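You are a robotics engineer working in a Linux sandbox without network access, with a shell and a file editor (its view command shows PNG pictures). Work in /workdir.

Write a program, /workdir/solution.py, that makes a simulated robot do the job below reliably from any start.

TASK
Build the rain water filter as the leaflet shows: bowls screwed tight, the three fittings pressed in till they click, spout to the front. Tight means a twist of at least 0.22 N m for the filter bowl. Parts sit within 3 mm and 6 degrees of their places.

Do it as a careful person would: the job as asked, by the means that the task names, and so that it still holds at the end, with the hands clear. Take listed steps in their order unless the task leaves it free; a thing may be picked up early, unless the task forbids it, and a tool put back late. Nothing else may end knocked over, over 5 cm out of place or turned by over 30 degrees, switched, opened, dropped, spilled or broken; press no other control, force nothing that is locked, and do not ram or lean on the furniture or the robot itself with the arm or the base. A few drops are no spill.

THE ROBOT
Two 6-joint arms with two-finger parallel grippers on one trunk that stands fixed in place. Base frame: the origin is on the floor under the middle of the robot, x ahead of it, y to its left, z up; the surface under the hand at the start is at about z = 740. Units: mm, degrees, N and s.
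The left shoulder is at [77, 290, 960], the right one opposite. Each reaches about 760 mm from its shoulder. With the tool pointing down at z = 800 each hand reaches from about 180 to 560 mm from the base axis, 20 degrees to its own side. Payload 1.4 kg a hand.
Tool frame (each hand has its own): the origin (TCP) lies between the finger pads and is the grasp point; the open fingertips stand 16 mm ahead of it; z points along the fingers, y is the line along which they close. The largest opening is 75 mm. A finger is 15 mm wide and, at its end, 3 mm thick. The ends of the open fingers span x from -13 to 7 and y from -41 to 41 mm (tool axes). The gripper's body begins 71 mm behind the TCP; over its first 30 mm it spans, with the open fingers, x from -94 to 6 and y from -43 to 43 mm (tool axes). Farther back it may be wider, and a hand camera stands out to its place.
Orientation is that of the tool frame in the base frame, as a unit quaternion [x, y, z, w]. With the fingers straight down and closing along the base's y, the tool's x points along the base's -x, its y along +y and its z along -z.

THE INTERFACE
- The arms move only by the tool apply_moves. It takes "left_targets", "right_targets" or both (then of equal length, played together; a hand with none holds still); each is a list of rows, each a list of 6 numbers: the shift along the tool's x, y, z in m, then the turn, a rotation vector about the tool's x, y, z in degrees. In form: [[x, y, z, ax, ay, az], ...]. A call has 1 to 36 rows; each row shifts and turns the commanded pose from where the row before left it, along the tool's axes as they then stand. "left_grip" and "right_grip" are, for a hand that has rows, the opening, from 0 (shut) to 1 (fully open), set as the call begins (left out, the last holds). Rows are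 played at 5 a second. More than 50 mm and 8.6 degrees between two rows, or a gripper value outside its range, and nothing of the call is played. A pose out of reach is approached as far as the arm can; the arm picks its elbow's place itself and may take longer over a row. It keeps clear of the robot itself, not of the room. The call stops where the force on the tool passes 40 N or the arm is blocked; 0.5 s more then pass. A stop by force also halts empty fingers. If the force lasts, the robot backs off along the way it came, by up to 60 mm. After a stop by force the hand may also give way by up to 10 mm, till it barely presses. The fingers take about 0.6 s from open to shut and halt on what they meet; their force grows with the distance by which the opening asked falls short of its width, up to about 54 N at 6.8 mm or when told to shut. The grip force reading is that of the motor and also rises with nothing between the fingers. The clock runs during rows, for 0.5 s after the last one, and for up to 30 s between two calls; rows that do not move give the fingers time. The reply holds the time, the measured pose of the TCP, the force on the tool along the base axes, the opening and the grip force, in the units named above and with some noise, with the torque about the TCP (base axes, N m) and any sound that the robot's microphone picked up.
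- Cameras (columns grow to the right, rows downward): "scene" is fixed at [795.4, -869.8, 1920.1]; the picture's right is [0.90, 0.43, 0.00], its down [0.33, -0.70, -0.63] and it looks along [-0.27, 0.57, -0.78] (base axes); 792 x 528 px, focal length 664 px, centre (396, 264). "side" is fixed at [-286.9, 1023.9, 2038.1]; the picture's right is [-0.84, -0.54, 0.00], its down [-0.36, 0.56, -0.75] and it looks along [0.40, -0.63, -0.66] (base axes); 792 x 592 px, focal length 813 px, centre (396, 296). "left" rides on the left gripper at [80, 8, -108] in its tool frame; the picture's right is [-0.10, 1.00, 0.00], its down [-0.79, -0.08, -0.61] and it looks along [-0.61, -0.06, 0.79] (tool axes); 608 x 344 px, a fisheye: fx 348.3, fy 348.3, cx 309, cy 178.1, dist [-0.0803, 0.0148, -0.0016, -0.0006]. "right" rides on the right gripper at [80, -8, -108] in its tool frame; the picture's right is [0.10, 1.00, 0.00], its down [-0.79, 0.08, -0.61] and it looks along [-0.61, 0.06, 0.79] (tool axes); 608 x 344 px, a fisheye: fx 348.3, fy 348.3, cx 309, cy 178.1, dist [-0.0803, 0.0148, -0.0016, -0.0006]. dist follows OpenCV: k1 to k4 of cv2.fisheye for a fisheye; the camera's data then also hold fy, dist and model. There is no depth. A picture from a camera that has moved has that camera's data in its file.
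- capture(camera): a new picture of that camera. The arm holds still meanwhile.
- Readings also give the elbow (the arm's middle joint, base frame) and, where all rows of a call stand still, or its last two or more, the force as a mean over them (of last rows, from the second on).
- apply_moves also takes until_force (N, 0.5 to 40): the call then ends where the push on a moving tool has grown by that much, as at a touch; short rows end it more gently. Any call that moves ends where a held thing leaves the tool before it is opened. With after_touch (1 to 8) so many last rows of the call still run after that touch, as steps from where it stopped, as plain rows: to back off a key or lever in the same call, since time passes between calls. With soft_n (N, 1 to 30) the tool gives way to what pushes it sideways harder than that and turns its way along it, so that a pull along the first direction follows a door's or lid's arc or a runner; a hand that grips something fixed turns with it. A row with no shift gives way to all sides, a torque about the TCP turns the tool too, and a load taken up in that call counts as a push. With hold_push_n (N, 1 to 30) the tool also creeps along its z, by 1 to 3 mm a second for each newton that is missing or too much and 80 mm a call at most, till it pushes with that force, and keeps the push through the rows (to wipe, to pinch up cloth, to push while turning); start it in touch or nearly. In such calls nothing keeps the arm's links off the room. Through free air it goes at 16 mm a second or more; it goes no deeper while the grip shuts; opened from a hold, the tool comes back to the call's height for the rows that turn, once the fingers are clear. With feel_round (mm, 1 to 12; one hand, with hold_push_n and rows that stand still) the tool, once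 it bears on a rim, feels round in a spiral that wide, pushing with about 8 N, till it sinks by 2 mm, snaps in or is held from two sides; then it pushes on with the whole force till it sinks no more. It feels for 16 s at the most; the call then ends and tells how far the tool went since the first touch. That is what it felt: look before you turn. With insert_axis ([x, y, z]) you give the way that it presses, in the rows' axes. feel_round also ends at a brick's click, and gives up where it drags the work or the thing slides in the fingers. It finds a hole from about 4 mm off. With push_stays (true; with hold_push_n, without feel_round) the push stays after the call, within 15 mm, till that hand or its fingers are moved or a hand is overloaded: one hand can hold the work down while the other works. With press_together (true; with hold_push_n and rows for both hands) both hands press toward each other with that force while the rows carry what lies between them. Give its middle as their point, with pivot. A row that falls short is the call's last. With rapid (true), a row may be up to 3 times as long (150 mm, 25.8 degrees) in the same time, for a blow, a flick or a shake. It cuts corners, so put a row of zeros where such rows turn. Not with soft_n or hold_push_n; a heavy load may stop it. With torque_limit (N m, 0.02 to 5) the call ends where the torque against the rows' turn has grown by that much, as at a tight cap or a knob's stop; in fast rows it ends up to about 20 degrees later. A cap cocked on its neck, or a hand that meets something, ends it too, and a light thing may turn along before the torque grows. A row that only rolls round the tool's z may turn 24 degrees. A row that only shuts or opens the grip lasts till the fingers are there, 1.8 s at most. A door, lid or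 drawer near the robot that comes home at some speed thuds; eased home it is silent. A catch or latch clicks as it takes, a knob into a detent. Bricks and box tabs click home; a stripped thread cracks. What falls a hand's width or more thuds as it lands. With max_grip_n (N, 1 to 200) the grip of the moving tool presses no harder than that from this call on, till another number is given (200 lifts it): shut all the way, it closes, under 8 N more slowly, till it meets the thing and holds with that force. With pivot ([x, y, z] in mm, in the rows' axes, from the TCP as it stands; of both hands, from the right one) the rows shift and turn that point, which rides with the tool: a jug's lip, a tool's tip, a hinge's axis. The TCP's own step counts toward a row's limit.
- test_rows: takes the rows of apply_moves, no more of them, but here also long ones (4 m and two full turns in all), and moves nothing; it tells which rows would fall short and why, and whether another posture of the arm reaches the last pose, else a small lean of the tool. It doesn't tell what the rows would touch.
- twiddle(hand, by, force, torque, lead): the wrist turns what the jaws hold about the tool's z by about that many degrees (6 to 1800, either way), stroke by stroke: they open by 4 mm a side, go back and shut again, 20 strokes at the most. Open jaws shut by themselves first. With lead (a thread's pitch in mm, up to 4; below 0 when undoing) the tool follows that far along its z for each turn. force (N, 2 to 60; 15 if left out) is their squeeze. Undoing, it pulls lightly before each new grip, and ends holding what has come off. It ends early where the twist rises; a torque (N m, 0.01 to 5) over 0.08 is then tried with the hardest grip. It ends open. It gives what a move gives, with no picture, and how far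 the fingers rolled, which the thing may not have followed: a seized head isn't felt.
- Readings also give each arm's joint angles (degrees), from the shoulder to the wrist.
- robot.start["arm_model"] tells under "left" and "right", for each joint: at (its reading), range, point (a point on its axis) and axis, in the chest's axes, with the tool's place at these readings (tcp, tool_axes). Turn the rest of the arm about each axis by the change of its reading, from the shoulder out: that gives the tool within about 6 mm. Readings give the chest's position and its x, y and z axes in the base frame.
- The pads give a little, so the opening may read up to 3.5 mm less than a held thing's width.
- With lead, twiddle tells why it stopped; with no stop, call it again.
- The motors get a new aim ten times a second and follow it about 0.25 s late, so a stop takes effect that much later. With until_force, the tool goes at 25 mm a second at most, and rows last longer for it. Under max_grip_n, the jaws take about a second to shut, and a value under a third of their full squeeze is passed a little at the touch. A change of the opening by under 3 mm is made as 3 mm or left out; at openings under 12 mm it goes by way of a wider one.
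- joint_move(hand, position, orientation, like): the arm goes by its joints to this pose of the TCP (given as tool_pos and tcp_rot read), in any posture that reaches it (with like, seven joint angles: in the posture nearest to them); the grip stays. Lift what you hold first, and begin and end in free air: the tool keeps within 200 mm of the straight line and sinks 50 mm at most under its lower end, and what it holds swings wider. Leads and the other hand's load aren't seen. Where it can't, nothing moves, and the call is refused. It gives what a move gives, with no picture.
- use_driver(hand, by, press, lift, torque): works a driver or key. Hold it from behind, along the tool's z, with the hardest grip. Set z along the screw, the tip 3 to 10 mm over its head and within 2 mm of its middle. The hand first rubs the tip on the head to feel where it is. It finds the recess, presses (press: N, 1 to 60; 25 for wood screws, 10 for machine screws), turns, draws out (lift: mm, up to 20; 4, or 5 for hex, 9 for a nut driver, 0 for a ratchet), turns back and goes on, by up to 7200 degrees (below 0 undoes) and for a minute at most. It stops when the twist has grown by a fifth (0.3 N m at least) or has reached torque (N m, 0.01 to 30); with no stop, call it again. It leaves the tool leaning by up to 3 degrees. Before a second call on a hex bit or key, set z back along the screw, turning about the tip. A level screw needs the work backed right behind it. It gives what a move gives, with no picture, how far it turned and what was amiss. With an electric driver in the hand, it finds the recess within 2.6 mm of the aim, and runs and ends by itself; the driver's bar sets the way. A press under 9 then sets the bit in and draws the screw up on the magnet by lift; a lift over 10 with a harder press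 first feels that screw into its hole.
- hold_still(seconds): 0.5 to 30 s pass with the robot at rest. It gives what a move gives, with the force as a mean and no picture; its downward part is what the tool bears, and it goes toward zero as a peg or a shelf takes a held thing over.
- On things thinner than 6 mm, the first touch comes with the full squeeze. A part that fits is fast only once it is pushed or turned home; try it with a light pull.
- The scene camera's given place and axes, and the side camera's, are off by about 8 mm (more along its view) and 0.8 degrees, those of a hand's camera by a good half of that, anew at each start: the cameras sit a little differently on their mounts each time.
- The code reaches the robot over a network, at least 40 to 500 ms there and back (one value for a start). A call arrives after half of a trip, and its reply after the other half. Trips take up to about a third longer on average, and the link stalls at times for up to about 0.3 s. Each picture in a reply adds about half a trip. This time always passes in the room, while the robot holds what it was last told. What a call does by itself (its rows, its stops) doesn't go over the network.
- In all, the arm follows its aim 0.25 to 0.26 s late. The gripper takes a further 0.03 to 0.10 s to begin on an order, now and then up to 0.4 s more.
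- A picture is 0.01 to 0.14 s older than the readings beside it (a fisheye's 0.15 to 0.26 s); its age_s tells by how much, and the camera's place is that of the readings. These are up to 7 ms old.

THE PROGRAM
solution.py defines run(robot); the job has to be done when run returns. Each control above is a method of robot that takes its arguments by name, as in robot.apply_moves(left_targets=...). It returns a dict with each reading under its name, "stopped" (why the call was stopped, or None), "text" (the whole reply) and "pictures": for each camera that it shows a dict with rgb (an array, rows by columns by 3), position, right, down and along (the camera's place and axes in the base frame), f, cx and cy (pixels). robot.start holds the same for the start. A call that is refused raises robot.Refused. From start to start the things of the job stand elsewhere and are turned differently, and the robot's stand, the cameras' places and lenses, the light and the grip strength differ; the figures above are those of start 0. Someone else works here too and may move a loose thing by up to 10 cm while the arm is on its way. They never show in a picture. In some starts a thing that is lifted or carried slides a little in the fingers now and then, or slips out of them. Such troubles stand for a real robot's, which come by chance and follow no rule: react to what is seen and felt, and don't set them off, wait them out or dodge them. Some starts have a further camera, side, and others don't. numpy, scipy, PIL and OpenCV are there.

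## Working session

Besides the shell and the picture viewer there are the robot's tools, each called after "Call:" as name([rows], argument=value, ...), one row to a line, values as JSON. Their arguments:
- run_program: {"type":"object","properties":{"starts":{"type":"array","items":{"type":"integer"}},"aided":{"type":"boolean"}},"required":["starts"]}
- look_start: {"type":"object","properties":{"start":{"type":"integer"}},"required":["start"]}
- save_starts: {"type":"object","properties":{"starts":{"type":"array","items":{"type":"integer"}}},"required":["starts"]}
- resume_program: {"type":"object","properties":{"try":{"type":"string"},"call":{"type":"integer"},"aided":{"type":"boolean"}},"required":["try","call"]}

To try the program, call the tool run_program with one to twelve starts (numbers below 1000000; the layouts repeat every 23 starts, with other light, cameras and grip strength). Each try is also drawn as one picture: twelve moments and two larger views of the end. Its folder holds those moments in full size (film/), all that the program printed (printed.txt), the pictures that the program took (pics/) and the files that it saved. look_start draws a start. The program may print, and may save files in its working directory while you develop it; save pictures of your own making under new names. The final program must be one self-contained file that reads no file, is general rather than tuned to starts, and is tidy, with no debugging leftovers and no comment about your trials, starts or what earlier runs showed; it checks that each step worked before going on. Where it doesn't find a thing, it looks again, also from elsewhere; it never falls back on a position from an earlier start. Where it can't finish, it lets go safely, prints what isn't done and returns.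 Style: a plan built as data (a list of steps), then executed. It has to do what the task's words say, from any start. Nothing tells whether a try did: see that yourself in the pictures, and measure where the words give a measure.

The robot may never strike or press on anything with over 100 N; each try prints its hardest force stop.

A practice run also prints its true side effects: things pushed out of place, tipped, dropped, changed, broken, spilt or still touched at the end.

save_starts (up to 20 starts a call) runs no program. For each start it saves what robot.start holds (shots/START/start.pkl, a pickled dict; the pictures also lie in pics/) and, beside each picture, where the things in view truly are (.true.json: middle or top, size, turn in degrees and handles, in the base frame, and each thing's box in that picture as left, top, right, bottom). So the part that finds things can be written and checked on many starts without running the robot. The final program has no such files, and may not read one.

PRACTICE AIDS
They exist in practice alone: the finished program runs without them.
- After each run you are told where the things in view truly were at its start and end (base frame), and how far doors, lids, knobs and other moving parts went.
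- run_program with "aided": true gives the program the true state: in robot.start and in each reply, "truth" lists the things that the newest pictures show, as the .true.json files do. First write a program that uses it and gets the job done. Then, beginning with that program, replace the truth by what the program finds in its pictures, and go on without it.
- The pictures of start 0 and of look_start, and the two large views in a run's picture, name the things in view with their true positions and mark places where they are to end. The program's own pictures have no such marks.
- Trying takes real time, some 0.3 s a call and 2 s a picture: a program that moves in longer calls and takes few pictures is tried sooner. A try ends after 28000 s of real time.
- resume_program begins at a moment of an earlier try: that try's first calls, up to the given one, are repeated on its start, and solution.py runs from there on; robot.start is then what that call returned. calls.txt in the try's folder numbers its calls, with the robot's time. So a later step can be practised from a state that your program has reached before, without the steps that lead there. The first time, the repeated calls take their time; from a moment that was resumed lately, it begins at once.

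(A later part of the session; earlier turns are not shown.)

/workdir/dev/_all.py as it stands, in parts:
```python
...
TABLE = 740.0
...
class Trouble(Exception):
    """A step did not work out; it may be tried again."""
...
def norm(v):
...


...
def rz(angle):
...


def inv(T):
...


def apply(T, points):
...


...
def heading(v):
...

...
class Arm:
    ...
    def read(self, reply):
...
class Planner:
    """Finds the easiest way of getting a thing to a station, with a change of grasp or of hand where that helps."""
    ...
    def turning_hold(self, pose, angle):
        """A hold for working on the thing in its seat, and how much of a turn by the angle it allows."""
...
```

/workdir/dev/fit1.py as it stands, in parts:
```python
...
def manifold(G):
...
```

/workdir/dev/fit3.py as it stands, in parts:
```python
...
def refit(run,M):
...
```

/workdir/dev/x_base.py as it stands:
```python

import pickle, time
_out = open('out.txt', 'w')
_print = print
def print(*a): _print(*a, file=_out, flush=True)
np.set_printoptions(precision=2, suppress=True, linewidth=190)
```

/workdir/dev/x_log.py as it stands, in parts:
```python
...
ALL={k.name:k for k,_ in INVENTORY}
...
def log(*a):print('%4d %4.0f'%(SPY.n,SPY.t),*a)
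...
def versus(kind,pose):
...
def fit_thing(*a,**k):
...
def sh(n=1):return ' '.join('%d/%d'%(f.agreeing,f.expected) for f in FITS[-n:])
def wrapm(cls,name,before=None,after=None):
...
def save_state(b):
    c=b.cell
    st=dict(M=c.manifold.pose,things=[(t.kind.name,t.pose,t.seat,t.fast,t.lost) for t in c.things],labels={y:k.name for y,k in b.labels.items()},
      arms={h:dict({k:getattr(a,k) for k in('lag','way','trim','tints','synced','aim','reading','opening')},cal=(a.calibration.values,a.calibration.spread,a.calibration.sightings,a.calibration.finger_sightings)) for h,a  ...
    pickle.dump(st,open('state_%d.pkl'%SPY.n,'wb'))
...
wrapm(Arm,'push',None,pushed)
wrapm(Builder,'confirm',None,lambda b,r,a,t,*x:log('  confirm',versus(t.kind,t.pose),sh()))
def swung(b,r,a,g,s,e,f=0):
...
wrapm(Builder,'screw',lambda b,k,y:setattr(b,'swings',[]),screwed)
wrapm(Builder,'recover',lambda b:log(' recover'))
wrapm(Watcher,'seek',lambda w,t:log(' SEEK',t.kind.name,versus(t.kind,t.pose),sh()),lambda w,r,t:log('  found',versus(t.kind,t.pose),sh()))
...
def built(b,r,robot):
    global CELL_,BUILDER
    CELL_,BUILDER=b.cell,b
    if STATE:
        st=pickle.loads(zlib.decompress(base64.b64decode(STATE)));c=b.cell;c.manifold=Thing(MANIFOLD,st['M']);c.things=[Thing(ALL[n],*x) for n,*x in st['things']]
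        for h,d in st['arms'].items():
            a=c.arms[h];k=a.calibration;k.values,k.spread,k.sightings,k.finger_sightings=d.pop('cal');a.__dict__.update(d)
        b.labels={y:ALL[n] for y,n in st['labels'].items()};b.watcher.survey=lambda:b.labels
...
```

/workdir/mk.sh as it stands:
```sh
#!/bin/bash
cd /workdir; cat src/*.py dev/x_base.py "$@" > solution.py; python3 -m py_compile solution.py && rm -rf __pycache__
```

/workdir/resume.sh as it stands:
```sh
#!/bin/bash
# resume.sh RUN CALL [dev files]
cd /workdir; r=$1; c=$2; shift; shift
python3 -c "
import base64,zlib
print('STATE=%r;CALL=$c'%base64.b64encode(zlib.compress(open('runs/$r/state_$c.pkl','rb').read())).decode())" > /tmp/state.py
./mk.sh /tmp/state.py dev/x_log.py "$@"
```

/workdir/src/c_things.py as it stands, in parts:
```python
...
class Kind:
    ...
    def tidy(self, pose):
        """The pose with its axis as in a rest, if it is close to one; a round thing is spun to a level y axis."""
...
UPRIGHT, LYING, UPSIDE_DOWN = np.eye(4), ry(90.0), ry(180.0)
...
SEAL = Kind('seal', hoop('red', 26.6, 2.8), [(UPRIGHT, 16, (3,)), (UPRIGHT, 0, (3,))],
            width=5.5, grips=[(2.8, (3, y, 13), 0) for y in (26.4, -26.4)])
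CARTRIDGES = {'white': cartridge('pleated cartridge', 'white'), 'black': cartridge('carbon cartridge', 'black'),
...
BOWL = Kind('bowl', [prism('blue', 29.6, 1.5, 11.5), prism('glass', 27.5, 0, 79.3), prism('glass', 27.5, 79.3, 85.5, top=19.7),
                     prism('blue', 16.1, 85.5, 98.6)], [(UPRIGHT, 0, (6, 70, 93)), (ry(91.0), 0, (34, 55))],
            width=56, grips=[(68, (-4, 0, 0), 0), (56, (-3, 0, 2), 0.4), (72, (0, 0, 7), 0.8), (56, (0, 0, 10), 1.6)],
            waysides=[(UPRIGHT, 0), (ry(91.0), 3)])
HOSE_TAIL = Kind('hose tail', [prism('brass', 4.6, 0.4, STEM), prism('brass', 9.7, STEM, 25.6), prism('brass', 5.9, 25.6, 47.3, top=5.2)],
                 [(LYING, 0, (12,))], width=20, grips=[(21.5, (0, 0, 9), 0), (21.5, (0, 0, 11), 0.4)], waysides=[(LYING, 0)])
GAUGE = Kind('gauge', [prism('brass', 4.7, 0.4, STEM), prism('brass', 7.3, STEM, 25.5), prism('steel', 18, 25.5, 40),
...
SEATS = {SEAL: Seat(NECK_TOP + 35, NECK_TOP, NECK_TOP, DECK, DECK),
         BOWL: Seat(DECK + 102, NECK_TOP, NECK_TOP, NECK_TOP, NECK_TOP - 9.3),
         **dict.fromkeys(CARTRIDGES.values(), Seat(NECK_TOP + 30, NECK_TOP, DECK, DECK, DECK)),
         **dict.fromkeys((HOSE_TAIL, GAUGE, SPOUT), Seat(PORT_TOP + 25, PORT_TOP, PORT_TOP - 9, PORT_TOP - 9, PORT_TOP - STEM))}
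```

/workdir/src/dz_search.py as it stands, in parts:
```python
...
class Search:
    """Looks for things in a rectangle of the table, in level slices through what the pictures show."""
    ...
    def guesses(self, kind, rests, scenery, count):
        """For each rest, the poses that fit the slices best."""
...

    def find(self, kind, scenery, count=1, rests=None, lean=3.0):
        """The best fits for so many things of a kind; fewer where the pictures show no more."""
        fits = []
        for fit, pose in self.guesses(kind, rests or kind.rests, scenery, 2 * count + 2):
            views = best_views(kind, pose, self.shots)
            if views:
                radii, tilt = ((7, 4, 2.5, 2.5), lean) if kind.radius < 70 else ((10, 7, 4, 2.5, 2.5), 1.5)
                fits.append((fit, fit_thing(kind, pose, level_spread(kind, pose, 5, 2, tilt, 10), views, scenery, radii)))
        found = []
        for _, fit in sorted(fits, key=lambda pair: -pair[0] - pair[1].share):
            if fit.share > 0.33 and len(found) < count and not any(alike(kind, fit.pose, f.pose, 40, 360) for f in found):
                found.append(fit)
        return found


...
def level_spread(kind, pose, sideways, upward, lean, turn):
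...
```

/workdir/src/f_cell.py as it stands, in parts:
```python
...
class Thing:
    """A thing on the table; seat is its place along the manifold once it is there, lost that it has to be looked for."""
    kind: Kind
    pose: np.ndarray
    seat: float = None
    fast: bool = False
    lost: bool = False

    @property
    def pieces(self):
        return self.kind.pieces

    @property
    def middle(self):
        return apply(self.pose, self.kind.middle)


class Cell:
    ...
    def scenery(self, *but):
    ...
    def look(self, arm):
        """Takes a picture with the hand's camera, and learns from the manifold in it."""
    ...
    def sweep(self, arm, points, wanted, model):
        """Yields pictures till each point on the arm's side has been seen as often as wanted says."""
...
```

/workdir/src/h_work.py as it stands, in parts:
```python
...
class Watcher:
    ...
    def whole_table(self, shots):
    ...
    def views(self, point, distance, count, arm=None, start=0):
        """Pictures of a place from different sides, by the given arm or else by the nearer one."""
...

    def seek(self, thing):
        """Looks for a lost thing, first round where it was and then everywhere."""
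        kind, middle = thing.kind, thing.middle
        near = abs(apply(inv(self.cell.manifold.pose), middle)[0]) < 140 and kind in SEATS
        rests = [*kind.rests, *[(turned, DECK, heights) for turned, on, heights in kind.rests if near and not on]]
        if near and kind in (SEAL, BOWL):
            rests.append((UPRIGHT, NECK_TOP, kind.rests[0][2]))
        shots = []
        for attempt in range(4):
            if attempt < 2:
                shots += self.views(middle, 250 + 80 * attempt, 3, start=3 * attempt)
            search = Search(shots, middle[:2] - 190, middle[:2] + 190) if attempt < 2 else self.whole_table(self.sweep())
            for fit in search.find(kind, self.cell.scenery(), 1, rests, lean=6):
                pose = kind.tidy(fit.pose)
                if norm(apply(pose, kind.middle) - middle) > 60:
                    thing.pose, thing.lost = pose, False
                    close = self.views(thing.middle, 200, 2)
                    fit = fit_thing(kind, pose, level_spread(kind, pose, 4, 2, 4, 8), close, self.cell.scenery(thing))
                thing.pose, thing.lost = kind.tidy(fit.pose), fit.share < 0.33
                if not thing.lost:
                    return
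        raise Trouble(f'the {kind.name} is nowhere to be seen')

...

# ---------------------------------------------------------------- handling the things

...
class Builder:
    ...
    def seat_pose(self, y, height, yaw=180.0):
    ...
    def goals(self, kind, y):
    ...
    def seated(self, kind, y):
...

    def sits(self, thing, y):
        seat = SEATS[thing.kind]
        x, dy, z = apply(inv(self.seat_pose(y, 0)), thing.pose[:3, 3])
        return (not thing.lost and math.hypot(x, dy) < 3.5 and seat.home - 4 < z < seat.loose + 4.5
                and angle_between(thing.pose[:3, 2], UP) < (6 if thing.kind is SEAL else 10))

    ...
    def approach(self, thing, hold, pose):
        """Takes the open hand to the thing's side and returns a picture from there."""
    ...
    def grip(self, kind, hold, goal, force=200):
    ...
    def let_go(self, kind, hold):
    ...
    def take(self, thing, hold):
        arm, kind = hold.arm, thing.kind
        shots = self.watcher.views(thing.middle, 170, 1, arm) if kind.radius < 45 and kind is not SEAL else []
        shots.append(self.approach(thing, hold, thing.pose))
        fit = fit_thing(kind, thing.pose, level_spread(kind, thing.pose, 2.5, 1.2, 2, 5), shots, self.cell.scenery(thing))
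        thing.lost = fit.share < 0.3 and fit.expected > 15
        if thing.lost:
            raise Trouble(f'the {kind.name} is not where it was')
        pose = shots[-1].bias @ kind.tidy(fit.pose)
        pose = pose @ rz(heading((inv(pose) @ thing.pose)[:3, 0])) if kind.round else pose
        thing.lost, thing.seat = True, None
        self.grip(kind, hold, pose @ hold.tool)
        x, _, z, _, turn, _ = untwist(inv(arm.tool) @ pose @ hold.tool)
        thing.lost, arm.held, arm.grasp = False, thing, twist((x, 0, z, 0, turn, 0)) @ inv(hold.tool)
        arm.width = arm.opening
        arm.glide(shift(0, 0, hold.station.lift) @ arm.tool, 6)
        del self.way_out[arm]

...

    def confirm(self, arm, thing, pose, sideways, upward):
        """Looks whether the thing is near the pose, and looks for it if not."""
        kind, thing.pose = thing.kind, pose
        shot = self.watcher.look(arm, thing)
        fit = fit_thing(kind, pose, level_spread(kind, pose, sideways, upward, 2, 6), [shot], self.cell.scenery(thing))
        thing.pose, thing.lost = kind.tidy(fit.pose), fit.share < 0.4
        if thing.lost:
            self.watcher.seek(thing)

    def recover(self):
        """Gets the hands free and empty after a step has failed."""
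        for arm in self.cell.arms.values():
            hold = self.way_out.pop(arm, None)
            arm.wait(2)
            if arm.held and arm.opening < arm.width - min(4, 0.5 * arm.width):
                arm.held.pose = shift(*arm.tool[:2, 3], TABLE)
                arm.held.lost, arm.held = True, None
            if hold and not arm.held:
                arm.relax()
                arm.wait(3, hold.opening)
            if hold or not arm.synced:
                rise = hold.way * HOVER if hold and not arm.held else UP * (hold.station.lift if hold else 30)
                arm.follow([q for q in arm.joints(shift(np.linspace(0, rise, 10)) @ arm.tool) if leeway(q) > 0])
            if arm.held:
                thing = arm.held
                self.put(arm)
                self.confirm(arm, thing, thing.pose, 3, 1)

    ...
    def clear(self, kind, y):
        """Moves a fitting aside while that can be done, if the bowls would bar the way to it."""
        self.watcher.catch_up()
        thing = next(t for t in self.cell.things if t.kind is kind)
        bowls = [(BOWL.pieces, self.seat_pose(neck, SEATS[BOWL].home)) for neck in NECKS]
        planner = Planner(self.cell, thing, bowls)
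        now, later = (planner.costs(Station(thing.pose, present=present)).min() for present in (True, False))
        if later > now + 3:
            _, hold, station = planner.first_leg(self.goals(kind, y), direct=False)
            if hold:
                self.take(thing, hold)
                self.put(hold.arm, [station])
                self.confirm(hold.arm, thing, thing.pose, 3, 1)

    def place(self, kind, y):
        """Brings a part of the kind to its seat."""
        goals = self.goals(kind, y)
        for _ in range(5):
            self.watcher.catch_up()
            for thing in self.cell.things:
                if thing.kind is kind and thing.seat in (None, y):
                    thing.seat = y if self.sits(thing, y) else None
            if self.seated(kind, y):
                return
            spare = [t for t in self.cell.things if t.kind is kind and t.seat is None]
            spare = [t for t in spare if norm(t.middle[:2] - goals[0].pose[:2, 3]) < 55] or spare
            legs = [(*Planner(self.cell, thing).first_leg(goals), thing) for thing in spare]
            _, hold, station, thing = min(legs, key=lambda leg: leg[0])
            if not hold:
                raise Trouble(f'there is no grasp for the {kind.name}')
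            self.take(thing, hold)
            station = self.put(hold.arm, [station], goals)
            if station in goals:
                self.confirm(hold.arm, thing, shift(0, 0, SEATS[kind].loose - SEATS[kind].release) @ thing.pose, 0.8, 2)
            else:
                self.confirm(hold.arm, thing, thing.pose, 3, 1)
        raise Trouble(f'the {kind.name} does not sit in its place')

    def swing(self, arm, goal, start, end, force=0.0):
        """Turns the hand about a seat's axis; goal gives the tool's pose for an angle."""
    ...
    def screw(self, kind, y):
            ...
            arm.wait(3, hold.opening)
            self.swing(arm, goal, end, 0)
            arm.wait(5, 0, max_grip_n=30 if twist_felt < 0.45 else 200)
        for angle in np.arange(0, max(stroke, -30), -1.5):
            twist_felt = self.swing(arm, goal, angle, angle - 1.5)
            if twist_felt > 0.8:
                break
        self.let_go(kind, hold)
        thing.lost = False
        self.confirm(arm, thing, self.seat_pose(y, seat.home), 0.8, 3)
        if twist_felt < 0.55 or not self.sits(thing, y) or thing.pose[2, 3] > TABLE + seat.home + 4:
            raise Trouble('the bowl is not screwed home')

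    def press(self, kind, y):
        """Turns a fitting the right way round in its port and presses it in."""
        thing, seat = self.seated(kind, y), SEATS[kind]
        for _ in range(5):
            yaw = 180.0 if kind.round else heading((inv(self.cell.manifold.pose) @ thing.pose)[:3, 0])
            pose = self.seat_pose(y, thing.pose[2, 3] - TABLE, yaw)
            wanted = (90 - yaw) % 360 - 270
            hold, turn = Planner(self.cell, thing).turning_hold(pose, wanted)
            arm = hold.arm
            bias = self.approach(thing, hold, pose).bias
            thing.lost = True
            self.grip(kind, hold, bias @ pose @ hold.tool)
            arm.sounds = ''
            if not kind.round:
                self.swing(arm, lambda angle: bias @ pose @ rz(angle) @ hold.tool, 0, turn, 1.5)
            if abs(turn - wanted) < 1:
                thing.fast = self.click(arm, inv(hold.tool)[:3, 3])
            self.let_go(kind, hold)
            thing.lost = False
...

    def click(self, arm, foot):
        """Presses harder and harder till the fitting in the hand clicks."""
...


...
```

View /workdir/v/a.png

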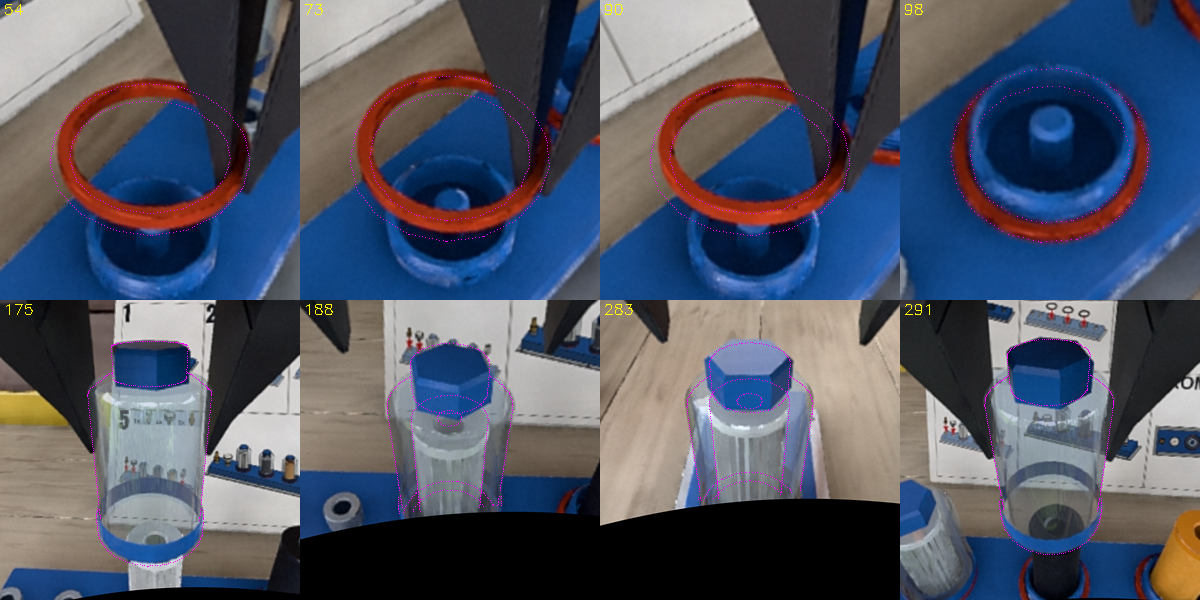

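```bash
cd /workdir; export OMP_NUM_THREADS=1 OPENBLAS_NUM_THREADS=1
python3 - <<'E'
p='src/c_things.py';s=open(p).read()
s=s.replace("(2.8, (3, y, 13), 0)","(2.8, (-0.5, y, 12), 0)")
s=s.replace("[(LYING, 0, (12,))], width=20,","[(LYING, 0, (12,)), (UPRIGHT, 0, (24, 40))], width=20,\n                ")
open(p,'w').write(s)
p='src/f_cell.py';s=open(p).read()
s=s.replace("    fast: bool = False\n    lost: bool = False\n","    lost: bool = False\n    missed: int = 0\n")
open(p,'w').write(s)

p='src/h_work.py';s=open(p).read()
a=s.index("    def seek(");b=s.index("# ---------------------------------------------------------------- handling")
s=s[:a]+'''    def refit(self, thing, shots, sideways=3.0, upward=2.0, lean=2.0):
        """Takes the thing's pose from the pictures, or marks it as lost; tells whether they show it."""
        kind = thing.kind
        fit = fit_thing(kind, thing.pose, level_spread(kind, thing.pose, sideways, upward, lean, 6), shots, self.cell.scenery(thing))
        thing.lost = fit.share < 0.3
        if not thing.lost:
            thing.pose = kind.tidy(fit.pose)
        return not thing.lost

    def seek(self, thing):
        """Looks for a lost thing, first round where it was and then everywhere."""
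        kind, middle, was = thing.kind, thing.middle, thing.pose
        rests = list(kind.rests)
        if abs(apply(inv(self.cell.manifold.pose), middle)[0]) < 140 and kind in SEATS:
            rests += [(turned, on, heights) for turned, raised, heights in kind.rests if not raised
                      for on in ((DECK, NECK_TOP) if kind in (SEAL, BOWL) and turned is UPRIGHT else (DECK,))]
        shots = []
        for attempt in range(3):
            if attempt < 2:
                shots += self.views(middle, 230 + 100 * attempt, 3, start=3 * attempt)
            search = Search(shots, middle[:2] - 190, middle[:2] + 190) if attempt < 2 else self.whole_table(self.sweep())
            for fit in search.find(kind, self.cell.scenery(), 1, rests, lean=6, hints=[was]):
                thing.pose, thing.lost = kind.tidy(fit.pose), False
                if norm(thing.middle - middle) < 50 or self.refit(thing, self.views(thing.middle, 190, 2), lean=4):
                    return
                thing.pose = was
        thing.missed += 1
        if kind not in SEATS:
            thing.lost = False
            return
        if thing.missed > 1:
            self.cell.things.remove(thing)
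        raise Trouble(f'the {kind.name} is nowhere to be seen')

    def catch_up(self):
        for thing in list(self.cell.things):
            if thing.lost:
                self.seek(thing)


'''+s[b:]
s=s.replace('''        fit = fit_thing(kind, thing.pose, level_spread(kind, thing.pose, 2.5, 1.2, 2, 5), shots, self.cell.scenery(thing))
        thing.lost = fit.share < 0.3 and fit.expected > 15
        if thing.lost:
            raise Trouble(f'the {kind.name} is not where it was')
        pose = shots[-1].bias @ kind.tidy(fit.pose)
        pose = pose @ rz(heading((inv(pose) @ thing.pose)[:3, 0])) if kind.round else pose
''','''        if not self.watcher.refit(thing, shots, 2.5, 1.2):
            raise Trouble(f'the {kind.name} is not where it was')
        spin = heading((inv(thing.pose) @ hold.station.pose)[:3, 0]) if kind.round else 0.0
        pose = shots[-1].bias @ thing.pose @ rz(spin)
''')
a=s.index("    def confirm(");b=s.index("    def recover(")
s=s[:a]+'''    def confirm(self, arm, thing, pose, sideways=3.0, upward=1.0):
        """Looks whether the thing is near the pose, and looks for it if not."""
        thing.pose = pose
        if not self.watcher.refit(thing, [self.watcher.look(arm, thing)], sideways, upward):
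            self.watcher.seek(thing)

'''+s[b:]
s=s.replace("self.confirm(arm, thing, thing.pose, 3, 1)","self.confirm(arm, thing, thing.pose)").replace("self.confirm(hold.arm, thing, thing.pose, 3, 1)","self.confirm(hold.arm, thing, thing.pose)")
s=s.replace('''        thing = next(t for t in self.cell.things if t.kind is kind)
''','''        thing = self.spare(kind)[0]
''')
s=s.replace('''            spare = [t for t in self.cell.things if t.kind is kind and t.seat is None]
            spare = [t for t in spare if norm(t.middle[:2] - goals[0].pose[:2, 3]) < 55] or spare
''','''            spare = [t for t in self.spare(kind) if norm(t.middle[:2] - goals[0].pose[:2, 3]) < 55] or self.spare(kind)
''')
s=s.replace('''    def sits(self''','''    def spare(self, kind):
        things = [t for t in self.cell.things if t.kind is kind and t.seat is None]
        if not things:
            raise Trouble(f'no {kind.name} is at hand')
        return things

    def sits(self''')
s=s.replace('''        thing.lost = False
        self.confirm(arm, thing, self.seat_pose(y, seat.home), 0.8, 3)
        if twist_felt < 0.55 or not self.sits(thing, y) or thing.pose[2, 3] > TABLE + seat.home + 4:
            raise Trouble('the bowl is not screwed home')
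''','''        thing.pose, thing.lost = self.seat_pose(y, seat.home), False
        if twist_felt < 0.55 or turned < 360 * (seat.loose - seat.home) / self.PITCH - 200:
            self.watcher.refit(thing, self.watcher.views(thing.middle, 220, 2, start=3), 1, 5)
        if twist_felt < 0.55 or not self.sits(thing, y) or thing.pose[2, 3] > TABLE + seat.home + 3:
            raise Trouble('the bowl is not screwed home')
''')
a=s.index("    def press(");b=s.index("    def click(")
s=s[:a]+'''    def astray(self, thing):
        """The turn that brings a thing in its port to the front without passing the bowls."""
        return 0.0 if thing.kind.round else (90 - heading((inv(self.cell.manifold.pose) @ thing.pose)[:3, 0])) % 360 - 270

    def press(self, kind, y):
        """Turns a fitting the right way round in its port and presses it in."""
        thing, seat = self.seated(kind, y), SEATS[kind]
        for _ in range(5):
            wanted = self.astray(thing)
            pose = self.seat_pose(y, np.clip(thing.pose[2, 3] - TABLE, seat.home + 1, seat.loose + 2), 180 - wanted)
            hold, turn = Planner(self.cell, thing).turning_hold(pose, wanted)
            arm = hold.arm
            pose = self.approach(thing, hold, pose).bias @ pose
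            thing.lost = True
            self.grip(kind, hold, pose @ hold.tool)
            start, ready = 0.0, kind.round
            for _ in range(0 if ready else 4):
                self.swing(arm, lambda angle: pose @ rz(angle) @ hold.tool, start, turn, 1.5)
                thing.pose = thing.pose @ rz(turn - start)
                seen = self.watcher.refit(thing, [self.cell.look(arm)], 0.8, 2)
                start, turn = turn, turn + self.astray(thing)
                ready = seen and abs(turn - start) < 2.5
                if ready or not seen or abs(turn - start) > 15:
                    break
            arm.sounds = ''
            clicked = ready and self.click(arm, inv(hold.tool)[:3, 3])
            self.let_go(kind, hold)
            if clicked:
                thing.pose, thing.lost = self.seat_pose(y, seat.home), False
                return
            self.watcher.seek(thing)
            if ready or not self.sits(thing, y):
                break
        raise Trouble(f'the {kind.name} has not clicked home')

'''+s[b:]
open(p,'w').write(s)

p='src/dz_search.py';s=open(p).read()
s=s.replace("rests=None, lean=3.0):","rests=None, lean=3.0, hints=()):")
s=s.replace("for fit, pose in self.guesses(kind, rests or kind.rests, scenery, 2 * count + 2):","for fit, pose in self.guesses(kind, rests or kind.rests, scenery, 2 * count + 2) + [(0.2, hint) for hint in hints]:")
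open(p,'w').write(s)

p='dev/x_log.py';s=open(p).read()
s=s.replace("t.seat,t.fast,t.lost","t.seat,t.lost,t.missed").replace("lambda b,r,a,t,*x:log('  confirm'","lambda b,r,a,t,*x:log('  confirm'")
s=s.replace("wrapm(Builder,'recover',lambda b:log(' recover'))","""class Abort(Exception):pass
def recovering(b):
    log(' recover');b.troubles=getattr(b,'troubles',0)+1
    if b.troubles>MAXT:raise Abort()
MAXT=4
wrapm(Builder,'recover',recovering)
wrapm(Builder,'astray',None,lambda b,r,t:t.kind.round or log('  astray %.1f'%r,versus(t.kind,t.pose),sh()))""")
s=s.replace("c.things=[Thing(ALL[n],*x) for n,*x in st['things']]","c.things=[Thing(ALL[n],*x[:3]) for n,*x in st['things']]")
open(p,'w').write(s)
E
./resume.sh 017_start13 531
```

```text
(no output)
```

Call:
run_program(starts=[0], aided=true)

```text
start 0: the program ran to its end; ended at 11 s after 9 calls; force stops 0; side effects: none; picture: runs/018_start0/film.png
truly, at the start (base frame, mm): rubber seal middle [299.0, 64.0, 759.0], turned -92.0 degrees; pleated cartridge middle [530.0, 156.0, 781.0], turned 78.0 degrees; rubber seal middle [296.0, -26.0, 759.0], turned -92.0 degrees; carbon cartridge middle [361.0, 315.0, 781.0], turned 136.0 degrees; rubber seal middle [294.0, -116.0, 759.0], turned -92.0 degrees; resin cartridge middle [436.0, 246.0, 781.0], turned 62.0 degrees; filter bowl middle [601.0, -443.0, 789.0], turned -98.0 degrees; filter bowl middle [482.0, -536.0, 789.0], turned -75.0 degrees; filter bowl middle [404.0, -423.0, 768.0], turned 73.0 degrees; hose tail middle [416.0, -16.0, 750.0], turned -96.0 degrees; pressure gauge middle [592.0, -252.0, 760.0], turned 150.0 degrees; outlet spout middle [302.0, -389.0, 775.0], turned -9.0 degrees; seal rest middle [296.0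, -26.0, 748.0], turned -92.0 degrees; fittings holder middle [282.0, -307.0, 751.0], turned -69.0 degrees
truly, at the end (base frame, mm): rubber seal middle [299.0, 64.0, 759.0], turned -92.0 degrees; pleated cartridge middle [530.0, 156.0, 781.0], turned 78.0 degrees; rubber seal middle [296.0, -26.0, 759.0], turned -92.0 degrees; carbon cartridge middle [361.0, 315.0, 781.0], turned 136.0 degrees; rubber seal middle [294.0, -116.0, 759.0], turned -92.0 degrees; resin cartridge middle [436.0, 246.0, 781.0], turned 62.0 degrees; filter bowl middle [601.0, -443.0, 789.0], turned -98.0 degrees; filter bowl middle [482.0, -536.0, 789.0], turned -75.0 degrees; filter bowl middle [404.0, -423.0, 768.0], turned 73.0 degrees; hose tail middle [416.0, -16.0, 750.0], turned -96.0 degrees; pressure gauge middle [592.0, -252.0, 760.0], turned 150.0 degrees; outlet spout middle [302.0, -389.0, 775.0], turned -9.0 degrees; seal rest middle [296.0, -26.0, 748.0], turned -92.0 degrees; fittings holder middle [282.0, -307.0, 751.0], turned -69.0 degrees
```

```bash
cd /workdir; tail -12 runs/018_start0/out.txt | cut -c1-200; ./mk.sh dev/x_log.py; rm -rf runs/017_start13/pics/{1???,[7-9]??}_*
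```

```text
  File "solution.py", line 2026, in attempt
    action()
    ~~~~~~^^
  File "solution.py", line 2098, in new
    if before:before(self,*a,**k)
              ~~~~~~^^^^^^^^^^^^^
  File "solution.py", line 2135, in recovering
    if b.troubles>MAXT:raise Abort()
                       ^^^^^^^^^^^^^
<run_path>.Abort

 540   11 END pics 0 cpu1
```

Call:
run_program(starts=[0,6,2,10], aided=true)

```text
start 0: the program ran to its end; ended at 1675 s after 657 calls; force stops 0; side effects: none; picture: runs/019_start0/film.png
truly, at the start (base frame, mm): rubber seal middle [299.0, 64.0, 759.0], turned -92.0 degrees; pleated cartridge middle [530.0, 156.0, 781.0], turned 78.0 degrees; rubber seal middle [296.0, -26.0, 759.0], turned -92.0 degrees; carbon cartridge middle [361.0, 315.0, 781.0], turned 136.0 degrees; rubber seal middle [294.0, -116.0, 759.0], turned -92.0 degrees; resin cartridge middle [436.0, 246.0, 781.0], turned 62.0 degrees; filter bowl middle [601.0, -443.0, 789.0], turned -98.0 degrees; filter bowl middle [482.0, -536.0, 789.0], turned -75.0 degrees; filter bowl middle [404.0, -423.0, 768.0], turned 73.0 degrees; hose tail middle [416.0, -16.0, 750.0], turned -96.0 degrees; pressure gauge middle [592.0, -252.0, 760.0], turned 150.0 degrees; outlet spout middle [302.0, -389.0, 775.0], turned -9.0 degrees; seal rest middle [296.0, -26.0, 748.0], turned -92.0 degrees; fittings holder middle [282.0, -307.0, 751.0], turned -69.0 degrees
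truly, at the end (base frame, mm): rubber seal middle [490.0, -245.0, 775.0], turned 16.0 degrees; pleated cartridge middle [490.0, -56.0, 813.0], turned 56.0 degrees; rubber seal middle [489.0, -150.0, 775.0], turned 31.0 degrees; carbon cartridge middle [490.0, -151.0, 813.0], turned 22.0 degrees; rubber seal middle [489.0, -55.0, 775.0], turned -157.0 degrees; resin cartridge middle [489.0, -245.0, 813.0], turned -23.0 degrees; filter bowl middle [490.0, -150.0, 827.0], turned -108.0 degrees; filter bowl middle [490.0, -55.0, 827.0], turned -84.0 degrees; filter bowl middle [490.0, -245.0, 827.0], turned 170.0 degrees; hose tail middle [490.0, 57.0, 798.0], turned -55.0 degrees; pressure gauge middle [490.0, 10.0, 794.0], turned -158.0 degrees; outlet spout middle [469.0, -319.0, 800.0], turned -89.0 degrees; fittings holder middle [284.0, -307.0, 751.0], turned -68.0 degrees

start 6: the program ran to its end; ended at 1541 s after 594 calls; force stops 0; side effects: fb gauge is still touched; picture: runs/019_start6/film.png
truly, at the start (base frame, mm): rubber seal middle [354.0, 119.0, 759.0], turned -96.0 degrees; pleated cartridge middle [436.0, 133.0, 781.0], turned -56.0 degrees; rubber seal middle [346.0, 29.0, 759.0], turned -96.0 degrees; carbon cartridge middle [638.0, 327.0, 781.0], turned 20.0 degrees; rubber seal middle [337.0, -60.0, 759.0], turned -96.0 degrees; resin cartridge middle [519.0, 297.0, 781.0], turned 95.0 degrees; filter bowl middle [589.0, -384.0, 789.0], turned -106.0 degrees; filter bowl middle [539.0, -529.0, 789.0], turned -85.0 degrees; filter bowl middle [469.0, -364.0, 768.0], turned 158.0 degrees; hose tail middle [441.0, -10.0, 750.0], turned 83.0 degrees; pressure gauge middle [654.0, -303.0, 760.0], turned 154.0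 degrees; outlet spout middle [343.0, -327.0, 775.0], turned -31.0 degrees; seal rest middle [346.0, 29.0, 748.0], turned -96.0 degrees; fittings holder middle [355.0, -243.0, 751.0], turned -91.0 degrees
truly, at the end (base frame, mm): rubber seal middle [540.0, -6.0, 775.0], turned 177.0 degrees; pleated cartridge middle [540.0, -5.0, 813.0], turned -66.0 degrees; rubber seal middle [540.0, -100.0, 775.0], turned 47.0 degrees; carbon cartridge middle [541.0, -100.0, 813.0], turned -23.0 degrees; rubber seal middle [540.0, -195.0, 775.0], turned 176.0 degrees; resin cartridge middle [540.0, -195.0, 813.0], turned 10.0 degrees; filter bowl middle [540.0, -5.0, 827.0], turned -111.0 degrees; filter bowl middle [540.0, -100.0, 827.0], turned -95.0 degrees; filter bowl middle [540.0, -195.0, 827.0], turned -111.0 degrees; hose tail middle [540.0, 107.0, 798.0], turned 99.0 degrees; pressure gauge middle [270.0, -463.0, 1019.0], turned 87.0 degrees; outlet spout middle [343.0, -327.0, 775.0], turned -31.0 degrees; fittings holder middle [355.0, -243.0, 751.0], turned -91.0 degrees

start 2: the program ran to its end; ended at 1639 s after 651 calls; force stops 0; side effects: none; picture: runs/019_start2/film.png
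truly, at the start (base frame, mm): rubber seal middle [288.0, 83.0, 759.0], turned -69.0 degrees; pleated cartridge middle [257.0, 271.0, 781.0], turned -137.0 degrees; rubber seal middle [320.0, -1.0, 759.0], turned -69.0 degrees; carbon cartridge middle [362.0, 410.0, 781.0], turned 48.0 degrees; rubber seal middle [353.0, -85.0, 759.0], turned -69.0 degrees; resin cartridge middle [554.0, 236.0, 781.0], turned 150.0 degrees; filter bowl middle [527.0, -386.0, 789.0], turned -117.0 degrees; filter bowl middle [481.0, -516.0, 789.0], turned -51.0 degrees; filter bowl middle [365.0, -418.0, 789.0], turned -78.0 degrees; hose tail middle [567.0, -117.0, 750.0], turned -56.0 degrees; pressure gauge middle [605.0, -211.0, 760.0], turned 176.0 degrees; outlet spout middle [262.0, -349.0, 748.0], turned 57.0 degrees; fittings holder middle [320.0, -260.0, 751.0], turned -90.0 degrees; seal rest middle [320.0, -1.0, 748.0], turned -69.0 degrees
truly, at the end (base frame, mm): rubber seal middle [490.0, -6.0, 775.0], turned -5.0 degrees; pleated cartridge middle [490.0, -5.0, 813.0], turned -86.0 degrees; rubber seal middle [491.0, -100.0, 775.0], turned 41.0 degrees; carbon cartridge middle [490.0, -100.0, 813.0], turned -73.0 degrees; rubber seal middle [490.0, -195.0, 775.0], turned 21.0 degrees; resin cartridge middle [490.0, -195.0, 813.0], turned 96.0 degrees; filter bowl middle [490.0, -100.0, 827.0], turned -126.0 degrees; filter bowl middle [490.0, -195.0, 827.0], turned -58.0 degrees; filter bowl middle [490.0, -5.0, 827.0], turned 0.0 degrees; hose tail middle [490.0, 107.0, 798.0], turned 178.0 degrees; pressure gauge middle [490.0, 60.0, 794.0], turned 92.0 degrees; outlet spout middle [469.0, -267.0, 800.0], turned -92.0 degrees; fittings holder middle [321.0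, -260.0, 751.0], turned -89.0 degrees

start 10: the program ran to its end; ended at 2807 s after 1095 calls; force stops 0; side effects: none; picture: runs/019_start10/film.png
truly, at the start (base frame, mm): rubber seal middle [324.0, 44.0, 759.0], turned -72.0 degrees; pleated cartridge middle [415.0, 252.0, 781.0], turned 2.0 degrees; rubber seal middle [352.0, -42.0, 759.0], turned -72.0 degrees; carbon cartridge middle [588.0, 147.0, 781.0], turned 14.0 degrees; rubber seal middle [375.0, -127.0, 759.0], turned -73.0 degrees; resin cartridge middle [498.0, 183.0, 781.0], turned 99.0 degrees; filter bowl middle [648.0, -452.0, 789.0], turned -110.0 degrees; filter bowl middle [418.0, -594.0, 768.0], turned 74.0 degrees; filter bowl middle [478.0, -488.0, 768.0], turned 1.0 degrees; hose tail middle [429.0, -231.0, 750.0], turned 11.0 degrees; pressure gauge middle [429.0, -130.0, 765.0], turned -9.0 degrees; outlet spout middle [314.0, -452.0, 748.0], turned 70.0 degrees; fittings holder middle [370.0, -360.0, 751.0], turned -90.0 degrees; seal rest middle [352.0, -42.0, 748.0], turned -72.0 degrees
truly, at the end (base frame, mm): rubber seal middle [540.0, -296.0, 775.0], turned 12.0 degrees; pleated cartridge middle [539.0, -105.0, 813.0], turned -83.0 degrees; rubber seal middle [540.0, -200.0, 775.0], turned 19.0 degrees; carbon cartridge middle [540.0, -200.0, 813.0], turned -28.0 degrees; rubber seal middle [539.0, -105.0, 775.0], turned -97.0 degrees; resin cartridge middle [540.0, -295.0, 813.0], turned 59.0 degrees; filter bowl middle [540.0, -105.0, 827.0], turned -121.0 degrees; filter bowl middle [540.0, -200.0, 827.0], turned -107.0 degrees; filter bowl middle [540.0, -295.0, 827.0], turned -124.0 degrees; hose tail middle [540.0, 7.0, 798.0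], turned -113.0 degrees; pressure gauge middle [540.0, -40.0, 794.0], turned -43.0 degrees; outlet spout middle [520.0, -362.0, 801.0], turned -108.0 degrees; fittings holder middle [372.0, -360.0, 751.0], turned -89.0 degrees; leaflet middle [816.0, -160.0, 873.0], turned -82.0 degrees; seal rest middle [352.0, -42.0, 748.0], turned -72.0 degrees
```

```bash
cd /workdir; ls; ls runs | tail -8; wc -l src/*.py; cat mk.sh resume.sh
```

```text
dev
mk.sh
pics
resume.sh
runs
shots
solution.py
src
start0
v
015_start13
016_start13
017_start13
018_start0
019_start0
019_start10
019_start2
019_start6
   176 src/a_geometry.py
   157 src/b_shapes.py
   136 src/c_things.py
   343 src/d_vision.py
   155 src/dz_search.py
   148 src/e_arm.py
   246 src/f_cell.py
   197 src/g_plan.py
   498 src/h_work.py
  2056 total
#!/bin/bash
cd /workdir; cat src/*.py dev/x_base.py "$@" > solution.py; python3 -m py_compile solution.py && rm -rf __pycache__
#!/bin/bash
# resume.sh RUN CALL [dev files]
cd /workdir; r=$1; c=$2; shift; shift
python3 -c "
import base64,zlib
print('STATE=%r;CALL=$c'%base64.b64encode(zlib.compress(open('runs/$r/state_$c.pkl','rb').read())).decode())" > /tmp/state.py
./mk.sh /tmp/state.py dev/x_log.py "$@"
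```

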